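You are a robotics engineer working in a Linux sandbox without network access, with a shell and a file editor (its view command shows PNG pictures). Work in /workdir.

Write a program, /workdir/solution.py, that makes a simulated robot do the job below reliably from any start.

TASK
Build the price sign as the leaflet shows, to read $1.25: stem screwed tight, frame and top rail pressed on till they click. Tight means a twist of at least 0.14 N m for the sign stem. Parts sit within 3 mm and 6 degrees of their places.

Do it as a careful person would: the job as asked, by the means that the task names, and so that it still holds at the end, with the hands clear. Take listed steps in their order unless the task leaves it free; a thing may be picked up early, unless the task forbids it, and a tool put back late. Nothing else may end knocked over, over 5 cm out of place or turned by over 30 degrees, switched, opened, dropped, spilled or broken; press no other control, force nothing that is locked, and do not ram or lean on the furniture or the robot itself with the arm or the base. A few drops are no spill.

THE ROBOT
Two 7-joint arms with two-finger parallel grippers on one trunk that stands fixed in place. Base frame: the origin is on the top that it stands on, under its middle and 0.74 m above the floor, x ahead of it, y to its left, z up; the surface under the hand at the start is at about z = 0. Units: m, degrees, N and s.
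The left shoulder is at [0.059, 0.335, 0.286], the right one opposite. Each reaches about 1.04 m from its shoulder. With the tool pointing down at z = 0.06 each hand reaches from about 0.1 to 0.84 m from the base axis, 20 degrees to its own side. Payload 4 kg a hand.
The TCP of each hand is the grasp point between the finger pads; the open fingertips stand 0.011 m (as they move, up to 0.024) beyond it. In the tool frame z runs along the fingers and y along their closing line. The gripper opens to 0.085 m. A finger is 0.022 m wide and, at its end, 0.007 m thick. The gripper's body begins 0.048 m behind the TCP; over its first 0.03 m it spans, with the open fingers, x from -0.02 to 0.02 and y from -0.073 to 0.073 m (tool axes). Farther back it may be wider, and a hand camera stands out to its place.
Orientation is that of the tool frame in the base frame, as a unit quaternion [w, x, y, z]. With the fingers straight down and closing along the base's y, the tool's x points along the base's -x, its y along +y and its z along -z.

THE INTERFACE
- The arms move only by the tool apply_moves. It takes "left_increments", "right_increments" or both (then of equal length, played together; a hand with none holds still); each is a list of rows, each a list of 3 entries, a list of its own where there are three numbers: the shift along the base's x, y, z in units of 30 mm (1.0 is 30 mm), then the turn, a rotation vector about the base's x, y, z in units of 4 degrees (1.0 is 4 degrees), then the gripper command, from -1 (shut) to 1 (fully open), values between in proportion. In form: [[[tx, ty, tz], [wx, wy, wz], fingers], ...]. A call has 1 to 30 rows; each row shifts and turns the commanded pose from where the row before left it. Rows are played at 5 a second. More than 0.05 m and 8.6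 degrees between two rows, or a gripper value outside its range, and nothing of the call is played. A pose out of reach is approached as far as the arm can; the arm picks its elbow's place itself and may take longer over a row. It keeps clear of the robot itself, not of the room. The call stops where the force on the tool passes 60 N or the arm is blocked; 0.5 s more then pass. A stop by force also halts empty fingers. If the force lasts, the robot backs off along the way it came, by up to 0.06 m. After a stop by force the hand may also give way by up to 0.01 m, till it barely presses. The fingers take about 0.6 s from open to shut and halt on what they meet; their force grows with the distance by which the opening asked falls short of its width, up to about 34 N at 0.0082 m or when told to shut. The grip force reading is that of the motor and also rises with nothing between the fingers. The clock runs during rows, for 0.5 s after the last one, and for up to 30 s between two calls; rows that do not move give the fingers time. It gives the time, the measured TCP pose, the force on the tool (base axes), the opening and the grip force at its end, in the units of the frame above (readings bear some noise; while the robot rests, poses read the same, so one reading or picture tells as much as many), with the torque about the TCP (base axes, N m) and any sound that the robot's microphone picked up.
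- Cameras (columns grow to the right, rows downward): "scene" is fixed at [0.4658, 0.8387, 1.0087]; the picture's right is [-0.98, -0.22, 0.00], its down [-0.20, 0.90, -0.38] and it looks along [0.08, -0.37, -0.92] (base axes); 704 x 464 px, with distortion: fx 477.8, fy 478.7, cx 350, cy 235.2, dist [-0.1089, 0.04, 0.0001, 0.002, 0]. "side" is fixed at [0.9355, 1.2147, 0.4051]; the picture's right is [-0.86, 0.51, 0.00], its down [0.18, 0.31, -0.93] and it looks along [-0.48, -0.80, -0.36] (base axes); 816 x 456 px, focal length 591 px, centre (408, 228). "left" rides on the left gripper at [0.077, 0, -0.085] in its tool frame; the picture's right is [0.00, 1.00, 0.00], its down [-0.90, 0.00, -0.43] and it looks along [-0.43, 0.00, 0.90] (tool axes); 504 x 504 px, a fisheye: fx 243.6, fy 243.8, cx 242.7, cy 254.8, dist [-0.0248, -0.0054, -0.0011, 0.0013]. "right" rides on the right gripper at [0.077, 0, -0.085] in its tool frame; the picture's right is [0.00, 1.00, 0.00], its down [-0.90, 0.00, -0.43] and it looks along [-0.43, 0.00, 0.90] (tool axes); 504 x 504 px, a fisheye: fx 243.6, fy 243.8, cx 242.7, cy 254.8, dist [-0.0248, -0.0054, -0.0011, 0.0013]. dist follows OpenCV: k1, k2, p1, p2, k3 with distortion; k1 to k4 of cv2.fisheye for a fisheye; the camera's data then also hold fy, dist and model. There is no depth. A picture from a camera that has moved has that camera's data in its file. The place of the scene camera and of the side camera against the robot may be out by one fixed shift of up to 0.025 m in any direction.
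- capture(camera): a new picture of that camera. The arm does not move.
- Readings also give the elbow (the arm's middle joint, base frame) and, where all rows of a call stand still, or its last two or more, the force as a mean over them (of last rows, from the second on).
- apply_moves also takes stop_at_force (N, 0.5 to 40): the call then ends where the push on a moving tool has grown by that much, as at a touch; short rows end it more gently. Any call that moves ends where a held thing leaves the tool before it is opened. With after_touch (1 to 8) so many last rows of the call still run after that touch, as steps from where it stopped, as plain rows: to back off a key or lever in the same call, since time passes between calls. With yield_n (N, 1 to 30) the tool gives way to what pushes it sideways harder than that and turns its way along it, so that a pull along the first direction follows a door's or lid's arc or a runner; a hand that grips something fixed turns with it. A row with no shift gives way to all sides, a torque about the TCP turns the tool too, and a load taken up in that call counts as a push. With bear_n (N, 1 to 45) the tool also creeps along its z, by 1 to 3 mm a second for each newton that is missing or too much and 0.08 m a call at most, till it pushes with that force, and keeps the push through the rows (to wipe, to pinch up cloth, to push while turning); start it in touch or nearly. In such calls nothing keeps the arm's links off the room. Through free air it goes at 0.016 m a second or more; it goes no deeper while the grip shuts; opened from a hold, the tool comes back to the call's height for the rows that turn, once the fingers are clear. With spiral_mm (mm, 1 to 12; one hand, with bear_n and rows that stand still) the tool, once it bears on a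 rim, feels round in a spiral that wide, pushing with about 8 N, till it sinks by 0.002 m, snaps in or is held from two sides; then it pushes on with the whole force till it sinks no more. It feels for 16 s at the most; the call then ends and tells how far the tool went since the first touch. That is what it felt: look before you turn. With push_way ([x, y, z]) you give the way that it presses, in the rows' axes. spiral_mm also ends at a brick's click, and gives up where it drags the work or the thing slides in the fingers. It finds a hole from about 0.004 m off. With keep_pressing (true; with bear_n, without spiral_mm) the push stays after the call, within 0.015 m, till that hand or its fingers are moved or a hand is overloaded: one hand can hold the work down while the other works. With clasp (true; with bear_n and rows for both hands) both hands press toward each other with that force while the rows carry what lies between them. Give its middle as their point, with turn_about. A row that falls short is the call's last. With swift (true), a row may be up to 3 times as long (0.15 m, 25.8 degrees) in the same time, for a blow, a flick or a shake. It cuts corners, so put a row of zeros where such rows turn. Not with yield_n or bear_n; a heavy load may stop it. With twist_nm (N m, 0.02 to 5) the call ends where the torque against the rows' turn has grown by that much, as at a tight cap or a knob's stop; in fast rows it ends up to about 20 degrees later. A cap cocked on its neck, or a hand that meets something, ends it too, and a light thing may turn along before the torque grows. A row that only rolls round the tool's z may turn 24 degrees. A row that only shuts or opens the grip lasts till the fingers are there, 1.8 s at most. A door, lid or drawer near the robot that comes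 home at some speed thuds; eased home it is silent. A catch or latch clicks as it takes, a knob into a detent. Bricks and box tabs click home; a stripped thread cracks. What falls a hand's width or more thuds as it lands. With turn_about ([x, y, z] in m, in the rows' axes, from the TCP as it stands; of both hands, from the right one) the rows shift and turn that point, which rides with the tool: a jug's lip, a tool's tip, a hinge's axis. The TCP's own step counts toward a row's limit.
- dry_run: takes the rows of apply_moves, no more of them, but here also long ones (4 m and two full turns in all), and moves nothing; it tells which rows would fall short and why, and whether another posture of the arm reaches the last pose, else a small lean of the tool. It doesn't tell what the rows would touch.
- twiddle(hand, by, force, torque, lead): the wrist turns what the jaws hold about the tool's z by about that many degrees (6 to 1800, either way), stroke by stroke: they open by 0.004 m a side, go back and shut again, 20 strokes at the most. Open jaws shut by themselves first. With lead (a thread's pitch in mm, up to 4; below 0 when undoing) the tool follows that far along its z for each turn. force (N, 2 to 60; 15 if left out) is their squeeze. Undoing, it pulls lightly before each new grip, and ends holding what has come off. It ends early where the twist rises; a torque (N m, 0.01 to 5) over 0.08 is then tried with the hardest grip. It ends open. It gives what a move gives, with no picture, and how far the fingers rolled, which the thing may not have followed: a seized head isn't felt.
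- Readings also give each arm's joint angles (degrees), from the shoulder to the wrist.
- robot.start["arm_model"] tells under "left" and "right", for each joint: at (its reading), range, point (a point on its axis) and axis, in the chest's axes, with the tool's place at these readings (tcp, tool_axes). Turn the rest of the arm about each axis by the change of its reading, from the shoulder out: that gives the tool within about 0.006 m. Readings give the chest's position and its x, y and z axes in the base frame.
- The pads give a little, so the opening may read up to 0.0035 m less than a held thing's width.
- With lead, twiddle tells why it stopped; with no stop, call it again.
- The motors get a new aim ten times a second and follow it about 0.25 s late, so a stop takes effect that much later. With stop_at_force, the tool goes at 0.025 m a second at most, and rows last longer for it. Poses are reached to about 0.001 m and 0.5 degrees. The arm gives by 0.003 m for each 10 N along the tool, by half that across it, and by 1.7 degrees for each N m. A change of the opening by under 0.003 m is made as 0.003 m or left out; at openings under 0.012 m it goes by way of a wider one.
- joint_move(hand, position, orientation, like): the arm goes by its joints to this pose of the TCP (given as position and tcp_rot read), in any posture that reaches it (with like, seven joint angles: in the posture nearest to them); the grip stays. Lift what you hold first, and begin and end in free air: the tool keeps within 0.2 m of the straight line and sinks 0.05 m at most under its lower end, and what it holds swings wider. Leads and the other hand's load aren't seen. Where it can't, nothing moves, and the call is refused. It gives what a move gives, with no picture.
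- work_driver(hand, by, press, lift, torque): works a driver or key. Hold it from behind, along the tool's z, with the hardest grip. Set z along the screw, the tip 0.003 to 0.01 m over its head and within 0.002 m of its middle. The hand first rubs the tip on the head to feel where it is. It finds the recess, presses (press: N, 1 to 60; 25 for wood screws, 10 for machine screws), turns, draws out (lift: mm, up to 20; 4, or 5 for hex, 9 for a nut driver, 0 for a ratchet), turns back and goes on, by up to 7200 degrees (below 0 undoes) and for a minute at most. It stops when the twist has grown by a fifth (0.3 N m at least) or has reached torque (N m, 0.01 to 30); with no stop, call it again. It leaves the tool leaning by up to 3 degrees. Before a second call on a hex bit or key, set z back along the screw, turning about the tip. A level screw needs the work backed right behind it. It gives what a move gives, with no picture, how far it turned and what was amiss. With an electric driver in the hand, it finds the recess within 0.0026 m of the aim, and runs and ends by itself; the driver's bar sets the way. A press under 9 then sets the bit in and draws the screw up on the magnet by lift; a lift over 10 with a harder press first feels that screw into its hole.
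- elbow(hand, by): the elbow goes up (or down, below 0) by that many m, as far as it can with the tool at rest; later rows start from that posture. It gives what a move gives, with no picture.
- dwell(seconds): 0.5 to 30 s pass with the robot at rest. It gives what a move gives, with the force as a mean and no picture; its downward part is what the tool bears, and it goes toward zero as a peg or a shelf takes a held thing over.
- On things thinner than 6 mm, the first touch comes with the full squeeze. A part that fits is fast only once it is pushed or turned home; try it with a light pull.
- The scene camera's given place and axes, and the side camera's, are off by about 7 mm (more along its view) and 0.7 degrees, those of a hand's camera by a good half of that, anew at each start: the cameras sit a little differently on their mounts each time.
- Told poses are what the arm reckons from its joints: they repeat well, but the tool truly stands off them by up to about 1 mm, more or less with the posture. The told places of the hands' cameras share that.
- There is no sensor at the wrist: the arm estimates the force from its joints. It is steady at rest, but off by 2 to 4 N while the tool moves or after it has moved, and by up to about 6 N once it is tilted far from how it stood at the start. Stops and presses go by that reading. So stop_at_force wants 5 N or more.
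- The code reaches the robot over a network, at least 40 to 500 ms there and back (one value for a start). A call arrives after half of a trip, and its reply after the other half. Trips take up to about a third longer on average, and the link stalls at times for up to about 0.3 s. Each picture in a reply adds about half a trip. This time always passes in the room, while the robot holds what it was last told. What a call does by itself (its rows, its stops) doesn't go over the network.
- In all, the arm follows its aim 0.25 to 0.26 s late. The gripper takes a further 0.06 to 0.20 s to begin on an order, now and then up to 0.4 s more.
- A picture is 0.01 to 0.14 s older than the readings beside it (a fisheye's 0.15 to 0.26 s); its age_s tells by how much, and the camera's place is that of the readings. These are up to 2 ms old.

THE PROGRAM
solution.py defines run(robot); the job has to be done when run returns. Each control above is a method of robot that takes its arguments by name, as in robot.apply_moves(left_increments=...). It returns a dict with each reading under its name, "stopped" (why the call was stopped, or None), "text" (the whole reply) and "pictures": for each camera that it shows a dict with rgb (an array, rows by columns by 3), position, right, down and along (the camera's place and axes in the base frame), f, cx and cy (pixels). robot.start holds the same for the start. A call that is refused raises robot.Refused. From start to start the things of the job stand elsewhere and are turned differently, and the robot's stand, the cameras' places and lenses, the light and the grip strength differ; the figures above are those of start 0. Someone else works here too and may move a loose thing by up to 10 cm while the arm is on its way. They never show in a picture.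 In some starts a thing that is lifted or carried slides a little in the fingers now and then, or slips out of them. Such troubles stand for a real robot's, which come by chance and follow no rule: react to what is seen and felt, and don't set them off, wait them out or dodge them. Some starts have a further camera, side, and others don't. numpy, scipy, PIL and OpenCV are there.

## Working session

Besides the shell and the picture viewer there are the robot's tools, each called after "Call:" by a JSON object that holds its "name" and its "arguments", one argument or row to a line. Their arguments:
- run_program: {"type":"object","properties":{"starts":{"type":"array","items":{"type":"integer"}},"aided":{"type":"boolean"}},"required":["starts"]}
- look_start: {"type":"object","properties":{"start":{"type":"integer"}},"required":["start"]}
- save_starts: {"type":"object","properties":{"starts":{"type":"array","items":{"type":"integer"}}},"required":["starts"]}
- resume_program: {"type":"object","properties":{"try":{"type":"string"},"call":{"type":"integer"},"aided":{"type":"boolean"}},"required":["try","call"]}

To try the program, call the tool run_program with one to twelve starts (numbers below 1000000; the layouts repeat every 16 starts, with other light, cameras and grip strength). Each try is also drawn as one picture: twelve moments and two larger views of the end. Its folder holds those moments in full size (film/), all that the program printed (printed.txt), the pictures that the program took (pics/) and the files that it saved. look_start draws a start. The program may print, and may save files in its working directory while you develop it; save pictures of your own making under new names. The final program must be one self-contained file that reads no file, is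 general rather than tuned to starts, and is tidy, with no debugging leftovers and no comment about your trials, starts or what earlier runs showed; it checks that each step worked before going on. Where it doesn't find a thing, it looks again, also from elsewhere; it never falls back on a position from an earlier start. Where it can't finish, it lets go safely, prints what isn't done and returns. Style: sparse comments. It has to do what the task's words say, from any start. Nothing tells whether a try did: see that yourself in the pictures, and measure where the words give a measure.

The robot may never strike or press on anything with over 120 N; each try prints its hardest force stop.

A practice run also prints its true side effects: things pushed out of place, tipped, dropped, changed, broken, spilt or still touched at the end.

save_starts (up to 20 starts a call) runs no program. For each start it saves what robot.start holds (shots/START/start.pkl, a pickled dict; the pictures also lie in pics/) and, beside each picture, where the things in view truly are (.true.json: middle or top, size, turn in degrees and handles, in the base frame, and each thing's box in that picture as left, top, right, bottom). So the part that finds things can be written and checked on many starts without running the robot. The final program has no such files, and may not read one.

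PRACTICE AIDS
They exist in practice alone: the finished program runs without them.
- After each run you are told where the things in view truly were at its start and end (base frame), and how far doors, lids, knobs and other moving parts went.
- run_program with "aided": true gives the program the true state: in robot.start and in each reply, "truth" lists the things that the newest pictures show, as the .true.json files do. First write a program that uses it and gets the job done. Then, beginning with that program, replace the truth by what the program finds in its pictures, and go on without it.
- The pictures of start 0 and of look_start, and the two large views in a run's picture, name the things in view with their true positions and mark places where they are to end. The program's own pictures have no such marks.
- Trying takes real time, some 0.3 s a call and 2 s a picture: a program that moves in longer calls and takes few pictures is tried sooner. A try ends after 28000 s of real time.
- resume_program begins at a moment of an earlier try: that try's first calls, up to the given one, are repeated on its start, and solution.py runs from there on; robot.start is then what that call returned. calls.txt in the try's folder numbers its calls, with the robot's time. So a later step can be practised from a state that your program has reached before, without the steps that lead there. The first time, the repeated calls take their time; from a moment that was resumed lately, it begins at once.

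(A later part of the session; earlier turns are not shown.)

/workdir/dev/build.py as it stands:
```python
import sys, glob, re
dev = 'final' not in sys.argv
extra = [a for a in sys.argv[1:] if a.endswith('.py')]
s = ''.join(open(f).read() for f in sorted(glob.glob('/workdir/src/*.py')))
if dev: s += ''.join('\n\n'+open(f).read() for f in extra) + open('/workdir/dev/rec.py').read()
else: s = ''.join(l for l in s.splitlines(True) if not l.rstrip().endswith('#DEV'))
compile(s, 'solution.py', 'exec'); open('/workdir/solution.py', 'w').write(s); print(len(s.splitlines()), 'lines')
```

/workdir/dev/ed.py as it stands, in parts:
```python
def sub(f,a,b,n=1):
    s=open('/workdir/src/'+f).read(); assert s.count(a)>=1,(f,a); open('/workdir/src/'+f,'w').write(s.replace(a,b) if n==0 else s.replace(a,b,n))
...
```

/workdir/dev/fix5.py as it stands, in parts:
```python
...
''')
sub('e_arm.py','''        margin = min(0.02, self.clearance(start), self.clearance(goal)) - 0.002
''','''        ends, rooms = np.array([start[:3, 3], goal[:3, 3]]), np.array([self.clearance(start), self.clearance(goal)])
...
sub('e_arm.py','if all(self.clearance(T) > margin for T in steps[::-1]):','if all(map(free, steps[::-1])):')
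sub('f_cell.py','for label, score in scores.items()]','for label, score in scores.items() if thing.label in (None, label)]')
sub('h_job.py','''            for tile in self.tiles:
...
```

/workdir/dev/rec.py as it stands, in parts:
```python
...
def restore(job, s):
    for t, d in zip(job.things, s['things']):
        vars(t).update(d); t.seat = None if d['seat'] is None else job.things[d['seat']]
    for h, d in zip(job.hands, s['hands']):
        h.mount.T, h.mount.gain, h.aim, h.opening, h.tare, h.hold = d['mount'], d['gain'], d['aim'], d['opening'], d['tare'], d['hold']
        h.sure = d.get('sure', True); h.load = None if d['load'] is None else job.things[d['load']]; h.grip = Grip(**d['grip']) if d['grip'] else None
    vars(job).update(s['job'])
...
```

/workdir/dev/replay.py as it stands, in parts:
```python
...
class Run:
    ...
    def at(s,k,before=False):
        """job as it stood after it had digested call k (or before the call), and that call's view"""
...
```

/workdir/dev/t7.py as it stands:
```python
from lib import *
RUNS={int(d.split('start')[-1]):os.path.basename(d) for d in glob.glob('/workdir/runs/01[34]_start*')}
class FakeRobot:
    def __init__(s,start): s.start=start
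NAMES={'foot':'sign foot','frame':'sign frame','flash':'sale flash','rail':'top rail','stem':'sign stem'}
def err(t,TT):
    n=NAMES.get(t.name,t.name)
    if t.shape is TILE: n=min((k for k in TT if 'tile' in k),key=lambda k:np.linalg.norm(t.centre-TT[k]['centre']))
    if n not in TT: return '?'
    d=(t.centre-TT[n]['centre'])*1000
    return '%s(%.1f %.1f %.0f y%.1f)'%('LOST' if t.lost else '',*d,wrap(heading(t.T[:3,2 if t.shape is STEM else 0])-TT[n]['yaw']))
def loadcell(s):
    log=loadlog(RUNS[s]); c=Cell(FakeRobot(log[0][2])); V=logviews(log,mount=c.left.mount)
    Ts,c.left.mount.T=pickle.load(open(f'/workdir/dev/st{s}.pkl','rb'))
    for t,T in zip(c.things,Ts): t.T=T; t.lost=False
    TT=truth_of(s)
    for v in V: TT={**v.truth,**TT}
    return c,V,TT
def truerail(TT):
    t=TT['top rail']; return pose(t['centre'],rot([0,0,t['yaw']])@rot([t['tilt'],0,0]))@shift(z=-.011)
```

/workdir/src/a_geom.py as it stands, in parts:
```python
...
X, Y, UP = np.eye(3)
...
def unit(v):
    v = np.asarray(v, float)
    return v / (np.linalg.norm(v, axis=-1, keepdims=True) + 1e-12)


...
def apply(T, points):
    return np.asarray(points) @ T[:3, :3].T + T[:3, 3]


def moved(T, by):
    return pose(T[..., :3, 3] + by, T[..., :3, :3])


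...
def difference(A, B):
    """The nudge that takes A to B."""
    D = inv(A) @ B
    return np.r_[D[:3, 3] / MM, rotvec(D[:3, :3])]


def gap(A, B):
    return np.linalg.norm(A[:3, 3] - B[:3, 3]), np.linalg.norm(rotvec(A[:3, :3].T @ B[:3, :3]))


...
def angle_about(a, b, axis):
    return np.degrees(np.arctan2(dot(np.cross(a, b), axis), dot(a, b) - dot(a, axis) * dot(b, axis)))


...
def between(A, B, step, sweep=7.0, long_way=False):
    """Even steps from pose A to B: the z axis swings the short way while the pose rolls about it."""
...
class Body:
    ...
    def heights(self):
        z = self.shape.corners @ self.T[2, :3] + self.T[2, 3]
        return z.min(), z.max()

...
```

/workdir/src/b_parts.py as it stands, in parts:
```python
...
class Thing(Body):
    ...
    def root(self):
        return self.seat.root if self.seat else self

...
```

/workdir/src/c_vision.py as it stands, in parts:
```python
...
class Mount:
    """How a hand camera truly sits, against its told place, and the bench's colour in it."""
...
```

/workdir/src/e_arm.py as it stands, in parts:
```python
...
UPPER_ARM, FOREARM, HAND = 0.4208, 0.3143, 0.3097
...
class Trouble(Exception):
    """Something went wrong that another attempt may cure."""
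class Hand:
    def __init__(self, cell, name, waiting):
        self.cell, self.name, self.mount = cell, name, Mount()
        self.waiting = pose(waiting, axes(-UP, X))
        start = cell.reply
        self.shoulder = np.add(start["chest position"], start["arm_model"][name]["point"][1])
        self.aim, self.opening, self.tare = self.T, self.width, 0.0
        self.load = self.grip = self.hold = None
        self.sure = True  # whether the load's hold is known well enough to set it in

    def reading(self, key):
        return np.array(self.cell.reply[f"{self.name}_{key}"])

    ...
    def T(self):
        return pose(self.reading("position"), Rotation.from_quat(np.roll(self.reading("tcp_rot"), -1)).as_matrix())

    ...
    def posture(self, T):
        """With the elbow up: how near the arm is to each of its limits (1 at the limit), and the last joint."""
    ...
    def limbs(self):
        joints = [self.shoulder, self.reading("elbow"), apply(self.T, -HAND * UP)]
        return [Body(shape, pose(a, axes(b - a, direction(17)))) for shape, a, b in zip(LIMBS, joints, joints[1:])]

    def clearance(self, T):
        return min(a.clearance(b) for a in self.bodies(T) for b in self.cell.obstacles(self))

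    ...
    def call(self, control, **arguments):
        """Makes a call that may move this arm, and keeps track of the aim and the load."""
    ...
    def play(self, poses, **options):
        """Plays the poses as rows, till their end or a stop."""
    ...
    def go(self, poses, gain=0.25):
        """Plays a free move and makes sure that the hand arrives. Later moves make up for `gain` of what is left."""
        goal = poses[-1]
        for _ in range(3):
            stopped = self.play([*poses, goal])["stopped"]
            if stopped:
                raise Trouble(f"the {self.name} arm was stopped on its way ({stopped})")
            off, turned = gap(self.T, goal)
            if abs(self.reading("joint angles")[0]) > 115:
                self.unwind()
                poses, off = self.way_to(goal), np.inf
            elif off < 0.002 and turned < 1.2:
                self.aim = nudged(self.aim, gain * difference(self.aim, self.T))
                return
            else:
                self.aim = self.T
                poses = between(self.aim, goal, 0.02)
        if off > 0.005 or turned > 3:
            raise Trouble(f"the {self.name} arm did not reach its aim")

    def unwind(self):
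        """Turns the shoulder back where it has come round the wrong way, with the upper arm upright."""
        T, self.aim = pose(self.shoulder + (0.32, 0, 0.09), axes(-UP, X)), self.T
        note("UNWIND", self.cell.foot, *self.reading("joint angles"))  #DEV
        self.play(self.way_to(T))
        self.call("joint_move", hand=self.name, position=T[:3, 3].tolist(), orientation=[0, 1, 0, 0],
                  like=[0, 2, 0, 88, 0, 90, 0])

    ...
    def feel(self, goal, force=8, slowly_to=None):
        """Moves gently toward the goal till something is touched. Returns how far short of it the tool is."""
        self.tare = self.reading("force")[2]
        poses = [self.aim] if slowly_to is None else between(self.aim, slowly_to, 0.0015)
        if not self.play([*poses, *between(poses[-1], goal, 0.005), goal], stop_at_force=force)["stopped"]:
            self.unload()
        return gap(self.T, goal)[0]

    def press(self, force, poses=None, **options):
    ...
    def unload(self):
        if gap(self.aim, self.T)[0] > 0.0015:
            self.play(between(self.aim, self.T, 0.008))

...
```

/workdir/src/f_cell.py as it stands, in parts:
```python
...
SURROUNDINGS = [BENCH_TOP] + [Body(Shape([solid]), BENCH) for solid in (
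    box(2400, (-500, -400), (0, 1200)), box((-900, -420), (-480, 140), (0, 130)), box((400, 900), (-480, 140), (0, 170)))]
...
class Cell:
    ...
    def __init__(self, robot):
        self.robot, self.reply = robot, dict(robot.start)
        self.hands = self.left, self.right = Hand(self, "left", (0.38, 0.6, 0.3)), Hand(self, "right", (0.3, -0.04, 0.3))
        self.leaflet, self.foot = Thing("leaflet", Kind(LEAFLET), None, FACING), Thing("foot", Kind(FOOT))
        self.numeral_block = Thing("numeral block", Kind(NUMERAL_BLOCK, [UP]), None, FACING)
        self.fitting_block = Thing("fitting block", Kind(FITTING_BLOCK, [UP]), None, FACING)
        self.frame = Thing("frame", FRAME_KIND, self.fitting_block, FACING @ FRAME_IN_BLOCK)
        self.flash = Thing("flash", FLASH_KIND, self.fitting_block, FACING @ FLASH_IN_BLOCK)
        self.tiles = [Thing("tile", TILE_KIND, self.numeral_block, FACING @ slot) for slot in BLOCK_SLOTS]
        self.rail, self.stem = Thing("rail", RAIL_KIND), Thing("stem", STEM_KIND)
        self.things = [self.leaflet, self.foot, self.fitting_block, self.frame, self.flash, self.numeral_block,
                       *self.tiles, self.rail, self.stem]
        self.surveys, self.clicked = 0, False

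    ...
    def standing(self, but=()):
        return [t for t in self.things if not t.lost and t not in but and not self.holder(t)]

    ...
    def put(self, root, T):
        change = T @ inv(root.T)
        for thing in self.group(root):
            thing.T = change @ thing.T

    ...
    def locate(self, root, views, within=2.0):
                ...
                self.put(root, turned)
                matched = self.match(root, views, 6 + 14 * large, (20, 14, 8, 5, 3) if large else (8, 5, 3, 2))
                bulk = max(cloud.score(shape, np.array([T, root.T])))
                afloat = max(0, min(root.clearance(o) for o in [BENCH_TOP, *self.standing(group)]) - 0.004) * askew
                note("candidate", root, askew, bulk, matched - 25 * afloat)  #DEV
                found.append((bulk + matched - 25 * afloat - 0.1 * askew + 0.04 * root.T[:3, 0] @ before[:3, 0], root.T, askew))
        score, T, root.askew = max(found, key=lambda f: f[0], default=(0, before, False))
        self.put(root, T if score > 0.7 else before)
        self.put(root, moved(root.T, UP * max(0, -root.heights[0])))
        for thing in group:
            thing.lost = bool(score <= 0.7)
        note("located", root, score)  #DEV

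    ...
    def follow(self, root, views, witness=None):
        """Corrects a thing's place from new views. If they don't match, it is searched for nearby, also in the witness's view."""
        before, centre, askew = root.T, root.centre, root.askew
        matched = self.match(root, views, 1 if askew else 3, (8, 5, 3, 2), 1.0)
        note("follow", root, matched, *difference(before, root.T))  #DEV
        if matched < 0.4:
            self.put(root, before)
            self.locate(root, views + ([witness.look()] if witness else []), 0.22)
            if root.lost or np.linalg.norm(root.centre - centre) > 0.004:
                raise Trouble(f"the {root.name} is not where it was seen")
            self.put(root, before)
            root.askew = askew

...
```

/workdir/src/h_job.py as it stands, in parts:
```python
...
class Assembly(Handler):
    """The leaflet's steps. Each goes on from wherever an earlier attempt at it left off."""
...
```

```bash
cd /workdir/dev; cat > ta.py <<'E'
from replay import *
np.set_printoptions(suppress=True,linewidth=200,precision=2)
for run,a,b in ('021_start13',19,26),('021_start13',35,40),('021_start19',21,28),('021_start19',37,41):
    R=Run(run); print(run)
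    for k in range(a,b+1):
        j,v=R.at(k); h=j.left; n,kw,r=R.log[k]
        if n=='capture': continue
        # aim that was commanded
        print(k,n,len(kw.get('left_increments',[])),'T-aim',difference(R.states[k-1]['hands'][0]['aim'],h.T),h.reading('force'),h.reading('moment'),h.reading('joint angles'),round(r['t'],1),h.posture(h.T)[0])
print(R.log[25][2]['text'])
E
OMP_NUM_THREADS=1 python ta.py
```

```text
021_start13
19 apply_moves 30 T-aim [-1.14  0.11  0.18  0.11 -0.25  0.18] [-1.3  0.1  1.9] [-0.09 -0.24  0.07] [-58.2  48.4 -47.3  92.2  49.9  51.6 106.5] 75.1 [0.01 0.04 0.51 0.85 0.  ]
20 apply_moves 5 T-aim [-0.88  0.66  0.19  0.13 -0.04  0.11] [-0.8  0.4  1.5] [-0.12 -0.32 -0.04] [-60.3  50.6 -51.   92.   53.6  53.2 125.1] 76.7 [0.   0.03 0.52 0.98 0.  ]
22 apply_moves 2 T-aim [-0.42  0.95  0.16  0.15 -0.04 -0.12] [-1.   0.7  2.8] [-0.13 -0.26  0.18] [-59.8  51.2 -50.   92.4  54.4  52.1 123.9] 78.1 [0.01 0.03 0.55 0.98 0.  ]
23 apply_moves 15 T-aim [-2.02  0.28  0.56  0.12  0.07  0.04] [-0.1  1.3  3.3] [-0.24 -0.03  0.17] [-57.1  56.9 -45.   91.9  59.1  46.7 120.9] 81.8 [0.01 0.04 0.69 0.98 0.  ]
24 apply_moves 1 T-aim [-0.92  0.48  0.97 -0.   -0.   -0.  ] [-0.9  0.8  2.8] [-0.25 -0.2   0.14] [-57.1  57.1 -44.9  91.6  59.2  46.7 121.1] 82.6 [0.01 0.04 0.69 0.98 0.  ]
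25 apply_moves 3 T-aim [-1.94  0.15  0.14  0.06 -0.08  0.04] [-0.7  0.1  1.4] [-0.02 -0.16  0.07] [-57.1  56.8 -45.   91.9  59.1  46.6 120.9] 83.8 [0.   0.04 0.69 0.97 0.  ]
26 apply_moves 1 T-aim [-1.08  0.83  0.5   0.06  0.15 -0.01] [-0.4  0.3  0.1] [ 0.   -0.11  0.05] [-57.2  57.  -45.   91.6  59.1  46.8 121.1] 84.7 [0.01 0.04 0.69 0.98 0.  ]
021_start13
35 apply_moves 30 T-aim [-0.83 -0.33  0.66 -0.16  0.37 -0.07] [-0.2  0.5  1. ] [-0.17 -0.07  0.07] [-58.6  49.4 -48.9  91.5  50.7  53.2 105.4] 109.5 [0.01 0.03 0.49 0.85 0.  ]
36 apply_moves 5 T-aim [-0.42 -0.63  0.51 -0.15  0.34 -0.24] [ 0.8 -1.4  1.2] [-0.03  0.11  0.06] [-60.3  51.4 -52.2  91.5  54.6  54.7 123.7] 111.1 [0.01 0.04 0.51 0.97 0.  ]
38 apply_moves 2 T-aim [-0.33 -0.83  0.55 -0.16  0.34 -0.29] [-1.3  0.8  3.1] [-0.25 -0.13  0.  ] [-60.   52.2 -51.4  91.7  55.4  53.7 123.1] 112.5 [0.   0.04 0.54 0.97 0.  ]
39 apply_moves 15 T-aim [-0.44  0.11  0.59  0.11  0.07  0.05] [0.  0.1 2.5] [-0.21 -0.12  0.01] [-57.8  57.5 -46.5  91.9  60.4  47.7 120.2] 116.1 [0.   0.04 0.69 0.98 0.  ]
40 apply_moves 1 T-aim [-0.53  0.32  0.5   0.11  0.07  0.05] [-0.3  0.1  2.2] [-0.17 -0.14  0.03] [-57.8  57.5 -46.5  91.9  60.4  47.7 120.2] 117.4 [0.   0.04 0.69 0.98 0.  ]
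021_start19
21 apply_moves 30 T-aim [ 1.94 -0.79 -0.69  0.25  0.01 -0.11] [ 0.7 -0.6  0.4] [0.   0.11 0.03] [  38.9   45.6   57.6   88.2  -29.9   71.3 -104.8] 90.0 [0.13 0.06 0.06 0.84 0.  ]
22 apply_moves 5 T-aim [ 1.87 -0.1  -0.55  0.24  0.   -0.01] [ 0.  -1.6 -1.2] [0.12 0.02 0.04] [  32.8   55.    52.9   78.7  -34.5   70.8 -106. ] 91.9 [0.31 0.06 0.03 0.84 0.  ]
24 apply_moves 2 T-aim [ 1.52 -0.39 -0.77  0.16  0.06  0.1 ] [-0.2 -1.9  1.1] [ 0.2  -0.11  0.15] [  32.7   55.6   52.5   79.6  -34.8   69.4 -105.3] 93.5 [0.3  0.06 0.   0.84 0.  ]
25 apply_moves 15 T-aim [ 1.7  -1.45 -0.21  0.16  0.06  0.1 ] [ 0.  -1.4  2.3] [ 0.09 -0.03  0.16] [  31.4   59.7   49.4   83.4  -38.    61.9 -103. ] 97.2 [0.22 0.07 0.18 0.84 0.  ]
26 apply_moves 1 T-aim [ 0.74 -0.82  0.03  0.1  -0.05  0.01] [ 0.3 -1.2  2.6] [ 0.1  -0.01  0.12] [  31.5   59.6   49.4   83.8  -38.    61.7 -102.9] 98.2 [0.22 0.07 0.18 0.84 0.  ]
27 apply_moves 3 T-aim [ 1.38 -0.97 -0.47  0.16  0.06  0.1 ] [-1.5 -2.3  2. ] [ 0.29 -0.25  0.  ] [  31.4   59.7   49.4   83.4  -37.9   61.9 -103. ] 99.5 [0.22 0.07 0.18 0.84 0.  ]
28 apply_moves 1 T-aim [ 1.56 -1.35 -0.94  0.1  -0.05  0.01] [-1.1 -2.4  1.9] [ 0.35 -0.25 -0.02] [  31.5   59.5   49.4   83.8  -37.9   61.8 -102.9] 100.5 [0.22 0.07 0.18 0.84 0.  ]
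021_start19
37 apply_moves 1 T-aim [ 0.68 -0.68  1.4  -0.01  0.03  0.23] [-2.1 -2.5  0.5] [ 0.29 -0.14  0.33] [-13.4  39.7  16.2 112.2 -70.2  47.9 -43. ] 130.2 [0.43 0.51 0.51 0.29 0.  ]
39 apply_moves 2 T-aim [ 0.72 -0.61  1.02 -0.05  0.17  0.26] [-0.3 -1.6  0.2] [0.09 0.04 0.29] [-12.9  40.8  15.6 112.  -71.6  47.  -42.3] 131.8 [0.43 0.52 0.53 0.29 0.  ]
40 apply_moves 15 T-aim [ 0.55 -0.19  0.7  -0.1   0.08  0.28] [ 0.2 -3.2  2.9] [0.38 0.3  0.38] [-10.5  47.7  12.8 110.5 -80.3  42.9 -36.8] 135.6 [0.39 0.61 0.61 0.24 0.  ]
41 apply_moves 1 T-aim [ 0.69 -0.51  0.48  0.02  0.11  0.13] [-1.2 -4.4  3.7] [0.51 0.25 0.44] [-10.5  47.7  12.8 110.5 -80.2  43.  -36.9] 136.9 [0.39 0.6  0.61 0.24 0.  ]
t: 97.2
left_position: [0.5804, 0.3163, 0.0272]
left_tcp_rot: [-0.079, 0.447, 0.89, 0.038]
left_force: [0.0, -1.4, 2.3]
left_moment: [0.09, -0.03, 0.16]
left_width: 0.0451
left_grasp_force: 0.0
left_joint angles: [31.4, 59.7, 49.4, 83.4, -38.0, 61.9, -103.0]
left_elbow: [0.376, 0.146, 0.4939]
right_position: [0.2997, -0.0394, 0.3011]
right_tcp_rot: [-0.002, 1.0, 0.001, 0.0]
right_force: [2.3, -0.9, -0.3]
right_moment: [0.26, 0.27, -0.05]
right_width: 0.0853
right_grasp_force: 0.1
right_joint angles: [75.7, 10.6, 31.0, 97.1, -5.9, 73.7, -43.4]
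right_elbow: [0.086, -0.253, 0.6991]
left joints allow a turn about the tool's z of: [350.0, -90.0]
chest position: [-0.0002, 0.0, 0.2859]
chest axes: [[1.0, 0.0, 0.0], [0.0, 1.0, 0.0], [0.0, 0.0, 1.0]]
```

```bash
cd /workdir/runs; cat 02*/notes.txt | grep " follow " | python -c "
import sys,collections,numpy as np
D=collections.defaultdict(list)
for l in sys.stdin:
    a,b=l.split(':',1); D[a.split(' ',2)[2].split()[0]].append(float(b.split()[0]))
for k,v in D.items(): print(k,len(v),np.sort(v)[:12],np.median(v))
"; grep -h "attitude stem" 02*/notes.txt | cut -c1-50; for r in 021_start12 021_start38 021_start14 021_start24; do echo == $r; cat $r/printed.txt | cut -c1-150; done
```

```text
numeral 130 [0.8  0.82 0.83 0.83 0.85 0.86 0.87 0.87 0.87 0.88 0.88 0.88] 0.94
stem 44 [0.15 0.34 0.53 0.58 0.64 0.66 0.66 0.66 0.72 0.73 0.73 0.74] 0.815
foot 533 [0.27 0.3  0.31 0.34 0.36 0.44 0.47 0.52 0.52 0.56 0.59 0.59] 0.91
fitting 58 [0.68 0.71 0.73 0.74 0.74 0.75 0.76 0.77 0.79 0.8  0.8  0.8 ] 0.94
rail 40 [0.03 0.58 0.58 0.75 0.89 0.94 0.96 0.97 0.99 1.   1.   1.  ] 1.0
frame 2 [0.89 0.94] 0.915
tile 5 [0.67 0.73 0.98 0.99 1.  ] 0.98
#17 attitude stem: 0.62 0.44 0.17 0.15 ERR -0.3 0.
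#38 attitude stem: 0.56 0.44 0.21 0.17 ERR -6.0 7.
#19 attitude stem: 0.52 0.75 0.21 0.18 ERR 1.9 -0.
#22 attitude stem: 0.61 0.84 0.20 0.20 ERR 0.5 1.7
#17 attitude stem: 0.76 0.51 0.22 0.19 ERR 1.3 -1.
#17 attitude stem: 0.83 0.59 0.22 0.28 ERR 1.0 3.9
#38 attitude stem: 0.78 0.61 0.23 0.20 ERR -1.2 3.
#17 attitude stem: 0.79 0.62 0.28 0.20 ERR 6.1 2.1
#19 attitude stem: 0.72 0.55 0.21 0.19 ERR 1.9 -0.
#17 attitude stem: 0.68 0.57 0.29 0.28 ERR -2.2 -3
#17 attitude stem: 0.78 0.62 0.27 0.19 ERR 0.4 1.9
#17 attitude stem: 0.61 0.77 0.18 0.21 ERR -3.4 0.
#33 attitude stem: 0.83 0.62 0.24 0.28 ERR -6.6 0.
#17 attitude stem: 0.70 0.52 0.34 0.26 ERR 7.0 -2.
#19 attitude stem: 0.85 0.57 0.31 0.29 ERR 1.9 -4.
#34 attitude stem: 0.83 0.57 0.32 0.24 ERR 1.5 -4.
#54 attitude stem: 0.91 0.61 0.13 0.23 ERR -0.2 -4
#19 attitude stem: 0.56 0.81 0.16 0.22 ERR 1.7 -0.
#17 attitude stem: 0.60 0.82 0.27 0.26 ERR -1.0 6.
#17 attitude stem: 0.63 0.81 0.37 0.35 ERR 2.9 2.2
#17 attitude stem: 0.73 0.57 0.23 0.19 ERR 0.8 -1.
== 021_start12
The sign is built.
REAL 1284 s, CPU 86 s, SIM 783 s
== 021_start38
The sign is built.
REAL 1257 s, CPU 84 s, SIM 773 s
== 021_start14
Trouble: the foot is not where it was seen
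The sign is built.
REAL 1460 s, CPU 117 s, SIM 972 s
== 021_start24
Trouble: the fingers missed the rail
Trouble: the rail is not where it was seen
The sign is built.
REAL 1242 s, CPU 90 s, SIM 796 s
```

```bash
cd /workdir/runs; for r in 021_start14 021_start24; do echo == $r; grep -v candidate $r/notes.txt | grep -n -B6 -A6 TROUBLE | cut -c1-150; done; echo; grep -H "follow foot: 0.[2345]" 02*/notes.txt | cut -c1-140;  grep -H "follow stem: 0.[12345]" 02*/notes.txt | cut -c1-140; for r in 021_start12 021_start38; do grep -E "follow (numeral|foot)" $r/notes.txt | awk '{ if ($0 ~ /numeral/) {a=$6;b=$7} else {a=$5;b=$6}; if (a*a+b*b>3) print}' | cut -c1-140; done
```

```text
== 021_start14
15-#17 follow stem: 0.73 -0.24 0.00 -0.21 -0.00 0.24 -0.00 ERR -0.9 0.5 0.0 y-0.5
16-#20 follow stem: 0.89 -0.24 0.00 1.03 -0.00 -0.22 0.00 ERR 0.2 0.4 0.0 y-0.3
17-#23 grip stem: 23.90 -0.17 -0.12 0.12 0.04 -0.07 0.05
18-#23 lift stem: 0.00 0.00 65.00 ERR 0.2 0.4 0.0 y-0.3
19-#29 follow foot: 0.31 0.00 0.00 0.00 0.00 0.00 -0.00 ERR -55.7 -19.3 0.0 y42.4
20-#30 located foot: 0.45 ERR -55.7 -19.3 0.0 y42.4
21:#30 TROUBLE foot: the foot is not where it was seen ERR -55.7 -19.3 0.0 y42.4
22-#32 UNWIND foot: -130.70 17.80 -90.90 121.30 -11.20 49.10 121.00 ERR -55.7 -19.3 0.0 y42.4
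23-#44 located foot: 1.74 ERR -0.7 0.3 -0.0 y49.5
24-#46 follow foot: 0.73 1.31 1.63 0.00 0.00 0.00 0.00 ERR 0.9 1.7 -0.0 y49.5
25-#46 hold stem: 0.78 0.51 -0.16 0.66 -0.09 -0.28 -0.11 | 1.04 1.68 0.57 |
26-#46 hold stem: 0.57 -1.23 -0.24 0.79 0.01 -3.87 -0.01 | 1.09 1.74 0.79 |
27-#46 held stem:  ERR 0.2 0.8 0.5 y-34.4
== 021_start24
137-#215 read tile 5: 5 0.94 0.00 0.00 ERR 0.3 0.6 0.3 y-0.5
138-#219 attitude rail: 0.68 0.68 0.91 ERR 0.7 1.3 0.0 y0.2
139-#219 follow rail: 0.89 -0.02 0.01 0.00 0.00 0.00 0.05 ERR 0.7 1.3 0.0 y0.2
140-#219 read rail: rail 0.79 0.11 0.00 ERR 0.7 1.3 0.0 y0.2
141-#222 follow rail: 1.00 0.41 0.47 0.00 0.00 0.00 -0.04 ERR 0.7 1.9 0.0 y0.2
142-#225 grip rail: 0.00 0.74 -0.28 0.98 -0.00 -0.06 0.11
143:#227 TROUBLE foot: the fingers missed the rail ERR 1.0 0.4 0.0 y-69.8
144-#231 attitude rail: 0.00 0.00 0.00 ERR 49.7 -48.1 0.0 y-0.8
145-#231 follow rail: 0.03 0.00 0.00 0.00 0.00 -0.00 -0.00 ERR 49.7 -48.1 -3.0 y-0.8
146-#231 located rail: 0.04 ERR 49.7 -48.1 -3.0 y-0.8
147:#231 TROUBLE foot: the rail is not where it was seen ERR 1.0 0.4 0.0 y-69.8
148-#242 located rail: 1.46 ERR 0.9 0.6 0.0 y-0.2
149-#246 attitude rail: 0.68 0.68 0.95 ERR 0.1 1.3 0.0 y-0.2
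150-#246 follow rail: 1.00 -0.01 0.01 0.00 0.00 0.00 0.08 ERR 0.1 1.3 0.0 y-0.1
151-#246 read rail: rail 0.78 0.18 0.00 ERR 0.1 1.3 0.0 y-0.1
152-#249 follow rail: 0.99 0.17 -0.40 0.00 0.00 0.00 0.02 ERR -0.3 1.4 0.0 y-0.1
153-#252 grip rail: 16.00 -0.46 -0.75 1.08 -0.13 0.04 -0.05

020_start2/notes.txt:#35 follow foot: 0.34 -0.56 -0.71 0.00 0.00 0.00 -0.27 ERR 0.6 -0.2 0.0 y33.0
020_start2/notes.txt:#58 follow foot: 0.27 0.52 -0.29 0.00 0.00 0.00 -0.38 ERR 0.8 -0.2 0.0 y-10.3
020_start2/notes.txt:#75 follow foot: 0.56 0.03 -0.85 0.00 0.00 0.00 -0.74 ERR 0.5 -0.4 0.0 y-20.2
020_start2/notes.txt:#81 follow foot: 0.36 0.52 -0.01 0.00 0.00 0.00 -0.06 ERR 1.0 -0.2 0.0 y-20.3
020_start4/notes.txt:#44 follow foot: 0.59 1.20 -0.96 0.00 0.00 0.00 0.21 ERR 0.8 -1.1 0.0 y-41.1
020_start6/notes.txt:#27 follow foot: 0.52 0.06 0.58 0.00 0.00 0.00 0.02 ERR -0.6 0.1 0.0 y63.2
020_start7/notes.txt:#56 follow foot: 0.44 -0.40 -0.02 0.00 0.00 0.00 0.53 ERR 0.2 0.7 0.0 y8.4
020_start9/notes.txt:#33 follow foot: 0.47 0.36 0.38 0.00 0.00 0.00 -0.55 ERR 0.4 0.6 0.0 y45.9
020_start9/notes.txt:#39 follow foot: 0.52 -0.45 -0.67 0.00 0.00 0.00 0.07 ERR -0.1 1.2 0.0 y45.9
021_start14/notes.txt:#29 follow foot: 0.31 0.00 0.00 0.00 0.00 0.00 -0.00 ERR -55.7 -19.3 0.0 y42.4
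021_start2/notes.txt:#36 follow foot: 0.30 -0.37 -0.77 0.00 0.00 0.00 -0.49 ERR 0.6 0.2 0.0 y34.0
021_start31/notes.txt:#39 follow foot: 0.59 0.10 0.15 0.00 0.00 0.00 0.74 ERR -0.3 0.6 0.0 y-37.7
020_start1/notes.txt:#20 follow stem: 0.58 -1.04 0.00 0.52 0.00 0.73 -0.00 ERR -1.1 0.4 0.0 y-0.7
020_start2/notes.txt:#152 follow stem: 0.34 -1.10 -2.25 0.00 -0.00 0.00 -0.00 ERR 1.7 -7.5 24.0 y34.0
020_start7/notes.txt:#20 follow stem: 0.15 0.08 0.00 3.26 0.00 1.02 -0.00 ERR 57.1 -16.3 0.0 y-88.6
021_start31/notes.txt:#20 follow stem: 0.53 1.80 0.00 -1.02 0.00 -0.61 -0.00 ERR -1.7 0.9 0.0 y0.7
#30 follow foot: 0.95 1.14 -1.49 0.00 0.00 0.00 -0.02 ERR 0.5 0.2 0.0 y87.2
#119 follow foot: 0.87 -0.14 1.87 0.00 0.00 0.00 -0.33 ERR 0.4 2.4 0.0 y88.2
#192 follow numeral block: 0.90 0.17 -3.76 0.00 0.00 0.00 -0.37 ERR -0.1 1.5 -0.5 y-0.3
#40 follow foot: 0.99 -3.56 -2.01 0.00 0.00 0.00 -0.06 ERR 0.6 -0.7 0.0 y-7.6
```

```bash
cd /workdir/dev; cat > t42.py <<'E'
from replay import *
np.set_printoptions(suppress=True,linewidth=200,precision=3)
def swivel(h):
    w=apply(h.T,-HAND*UP)-h.shoulder; e=h.reading('elbow')-h.shoulder
    return angle_about(UP,e,unit(w))
for run in sys.argv[1:]:
    R=Run(run); j=Assembly(FakeRobot(R.log[0][2])); worst={}; sw=[]; el=0
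    for k,(n,kw,r) in enumerate(R.log):
        if not isinstance(r,dict): continue
        j.reply.update(r); el+=n=='elbow'
        if k in R.states and k>11 and n!='capture':
            try: restore(j,R.states[k])
            except Exception: continue
            sw.append(swivel(j.left))
            for h in j.hands:
                for i,l in enumerate(h.limbs()):
                    c,o=min(((l.clearance(o,0.1),getattr(o,'name','room%d'%m)) for m,o in enumerate([*SURROUNDINGS,*j.standing()])))
                    if c<worst.get(h.name,(1,))[0]: worst[h.name]=(round(float(c),3),i,o,k,round(swivel(h)))
    print(run,worst,np.percentile(sw,[0,5,95,100]).round(),el)
E
OMP_NUM_THREADS=1 python t42.py $(ls ../runs | grep -E "^0(19|20|21)")
```

```text
019_start0 {'left': (0.063, 0, 'room2', 79, 25), 'right': (0.056, 0, 'room1', 43, -8)} [-60. -58.  32.  35.] 1
019_start1 {'left': (0.063, 0, 'room2', 149, 12), 'right': (0.056, 0, 'room1', 12, -8)} [-41. -20.  31.  33.] 1
019_start2 {'left': (0.062, 0, 'room2', 22, -11), 'right': (-0.006, 0, 'room1', 359, 12)} [-71. -17.  15.  21.] 1
019_start5 {'left': (0.055, 1, 'room2', 25, 1), 'right': (0.056, 0, 'room1', 48, -8)} [-39. -37.  25.  25.] 1
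020_start1 {'left': (0.064, 0, 'room2', 161, 11), 'right': (-0.01, 0, 'room1', 201, 21)} [-41. -25.  28.  31.] 1
020_start2 {'left': (0.063, 0, 'room2', 21, -11), 'right': (0.053, 0, 'room1', 80, -11)} [-69. -60.  13.  26.] 0
020_start4 {'left': (0.025, 1, 'leaflet', 28, 61), 'right': (0.036, 0, 'room1', 119, 7)} [-30.  -4.  25.  62.] 1
020_start6 {'left': (0.063, 0, 'room2', 336, -39), 'right': (0.006, 0, 'room1', 481, 27)} [-69. -31.  20.  65.] 1
020_start7 {'left': (0.057, 1, 'frame', 245, 8), 'right': (0.037, 0, 'room1', 328, 14)} [-58. -10.  32.  37.] 1
020_start9 {'left': (0.064, 0, 'room2', 247, -3), 'right': (0.053, 1, 'leaflet', 86, 4)} [-33. -27.  21.  27.] 1
021_start10 {'left': (0.064, 0, 'room2', 53, -9), 'right': (-0.019, 0, 'room1', 284, 28)} [-49. -18.  24.  41.] 1
021_start11 {'left': (0.064, 0, 'room2', 90, 27), 'right': (-0.05, 0, 'room1', 178, 27)} [-34. -13.  28.  38.] 1
021_start12 {'left': (0.038, 1, 'room0', 38, -69), 'right': (0.02, 1, 'room1', 290, -2)} [-69. -67.  24.  38.] 1
021_start13 {'left': (0.057, 1, 'room0', 89, -24), 'right': (0.031, 0, 'room1', 345, 10)} [-52. -33.  37.  50.] 1
021_start14 {'left': (0.024, 1, 'leaflet', 57, 33), 'right': (0.047, 1, 'room1', 258, 4)} [-50. -38.  28.  42.] 1
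021_start19 {'left': (0.062, 0, 'room2', 205, 16), 'right': (0.011, 0, 'room1', 125, 9)} [-31.   2.  40.  52.] 1
021_start2 {'left': (0.063, 0, 'room2', 21, -11), 'right': (-0.006, 0, 'room1', 213, 14)} [-38. -34.  30.  37.] 1
021_start24 {'left': (0.066, 0, 'room2', 55, -20), 'right': (-0.027, 0, 'room1', 143, 27)} [-61. -59.  29.  34.] 1
021_start31 {'left': (0.063, 0, 'room2', 137, 28), 'right': (0.036, 0, 'room1', 299, 5)} [-31. -16.  29.  31.] 1
021_start38 {'left': (0.063, 0, 'room2', 77, 26), 'right': (0.021, 1, 'room2', 27, -40)} [-59. -58.  25.  26.] 1
```

```bash
cd /workdir/dev; cat ed.py; cat > fix6.py <<'E'
from ed import *
sub('e_arm.py','''        for _ in range(3):
            stopped = self.play([*poses, goal])["stopped"]
            if stopped:
                raise Trouble(f"the {self.name} arm was stopped on its way ({stopped})")
''','''        for _ in range(3):
            for first in range(0, len(poses), self.stride):
                self.mind_elbow()
                stopped = self.play(poses[first:first + self.stride] + [goal] * (first + self.stride >= len(poses)))["stopped"]
                if stopped:
                    raise Trouble(f"the {self.name} arm was stopped on its way ({stopped})")
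''')
sub('e_arm.py','''        goal = poses[-1]
''','''        poses, goal = list(poses), poses[-1]
''')
sub('e_arm.py','''                poses = between(self.aim, goal, 0.02)
''','''                poses = list(between(self.aim, goal, 0.02))
''')
sub('e_arm.py','''    def unwind(self):''','''    def mind_elbow(self):
        """The elbow drifts sideways on its own; it is brought back up where it comes near something."""
        limbs, to_wrist = self.limbs(), unit(apply(self.T, -HAND * UP) - self.shoulder)
        if abs(angle_about(UP, limbs[0].T[:3, 2], to_wrist)) > 12 and any(
                limb.clearance(o) < 0.03 for limb in limbs for o in [*SURROUNDINGS, *self.cell.standing()]):
            self.call("elbow", hand=self.name, by=0.3)

    def unwind(self):''')
sub('e_arm.py','''    def __init__(self, cell, name, waiting):
        self.cell, self.name, self.mount = cell, name, Mount()
''','''    def __init__(self, cell, name, waiting, stride):
        self.cell, self.name, self.mount = cell, name, Mount()
        self.stride = stride  # rows between two checks of the elbow
''')
sub('f_cell.py','''        self.hands = self.left, self.right = Hand(self, "left", (0.38, 0.6, 0.3)), Hand(self, "right", (0.3, -0.04, 0.3))
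''','''        self.left, self.right = Hand(self, "left", (0.38, 0.6, 0.3), 29), Hand(self, "right", (0.3, -0.04, 0.3), 8)
        self.hands = self.left, self.right
''')
sub('e_arm.py','''        self.tare = self.reading("force")[2]
        poses = [self.aim] if slowly_to is None else between(self.aim, slowly_to, 0.0015)
        if not self.play([*poses, *between(poses[-1], goal, 0.005), goal], stop_at_force=force)["stopped"]:
            self.unload()
        return gap(self.T, goal)[0]
''','''        self.tare, way = self.reading("force")[2], unit((goal - self.aim)[:3, 3])
        poses = [self.aim] if slowly_to is None else between(self.aim, slowly_to, 0.0015)
        self.play([*poses, *between(poses[-1], goal, 0.005), goal], stop_at_force=force)
        if (self.aim - self.T)[:3, 3] @ way > 0.0015:
            self.unload()
        return (goal - self.T)[:3, 3] @ way
''')
sub('f_cell.py','''        self.put(root, moved(root.T, UP * max(0, -root.heights[0])))
''','''        self.put(root, moved(root.T, -UP * root.heights[0] * (root.heights[0] < 0.0035)))
''')
sub('f_cell.py','''        if matched < 0.4:
            self.put(root, before)
''','''        if matched < (0.7 if root is self.rail else 0.4):  # the rail's long edges match wherever along them it lies
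            self.put(root, before)
''')
E
python fix6.py; grep -n "elbow\|def apply_moves\|def joint_move" mock.py | head; grep -n "heights" ../src/*.py | cut -c1-170
```

```text
def sub(f,a,b,n=1):
    s=open('/workdir/src/'+f).read(); assert s.count(a)>=1,(f,a); open('/workdir/src/'+f,'w').write(s.replace(a,b) if n==0 else s.replace(a,b,n))
def cut(f,a,b,new):
    s=open('/workdir/src/'+f).read(); i=s.index(a); k=s.index(b,i+1) if b else len(s); open('/workdir/src/'+f,'w').write(s[:i]+new+s[k:])
25:            r[h+'_elbow']=S+a*o+np.sqrt(max(UPPER_ARM**2-a*a,0))*unit(UP-o*o[2])
84:    def apply_moves(s,left_increments=None,right_increments=None,stop_at_force=None,bear_n=None,**k):
102:    def elbow(s,**k): s.n+=1; return s.state()
../src/a_geom.py:191:    def heights(self):
../src/d_search.py:92:    """The likeliest poses of a shape in a cloud, from these attitudes and heights or tumbled any way."""
../src/e_arm.py:72:        return min(body.heights[0] for body in self.bodies(T))
../src/f_cell.py:56:        return max([0.11] + [t.heights[1] for t in self.standing([self.leaflet])])
../src/f_cell.py:102:        self.put(root, moved(root.T, -UP * root.heights[0] * (root.heights[0] < 0.0035)))
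../src/g_handling.py:96:            return gripper(rest @ g.T, g.opening).heights[0] > -1.5 * MM
../src/g_handling.py:366:        top = max(t.heights[1] for t in self.group(seat.root))
../src/g_handling.py:367:        clear, witness = max(top + 0.008 - Body(thing.shape, seat.T @ home).heights[0], entry + 0.025), None
```

```bash
cd /workdir/dev; export OMP_NUM_THREADS=1; (timeout 500 python mock.py 11 2>&1 | tail -4) & (timeout 500 python mock.py 3,slip:rail:0.1 2>&1 | tail -6); wait; cd ..; python dev/build.py; wc -l solution.py
```

```text
== 11
  MOCK BUMP left rail 299
The sign is built.
   OK [] calls 337 pics 79 sim 711 cpu 124
== 3,slip:rail:0.1
  MOCK dropped rail [0.57 0.7  0.01] [-0.  1. -0.]
Trouble: the rail slipped out of the fingers
  MOCK BUMP left rail 325
The sign is built.
   OK [] calls 363 pics 89 sim 771 cpu 142
1993 lines
1993 solution.py
```

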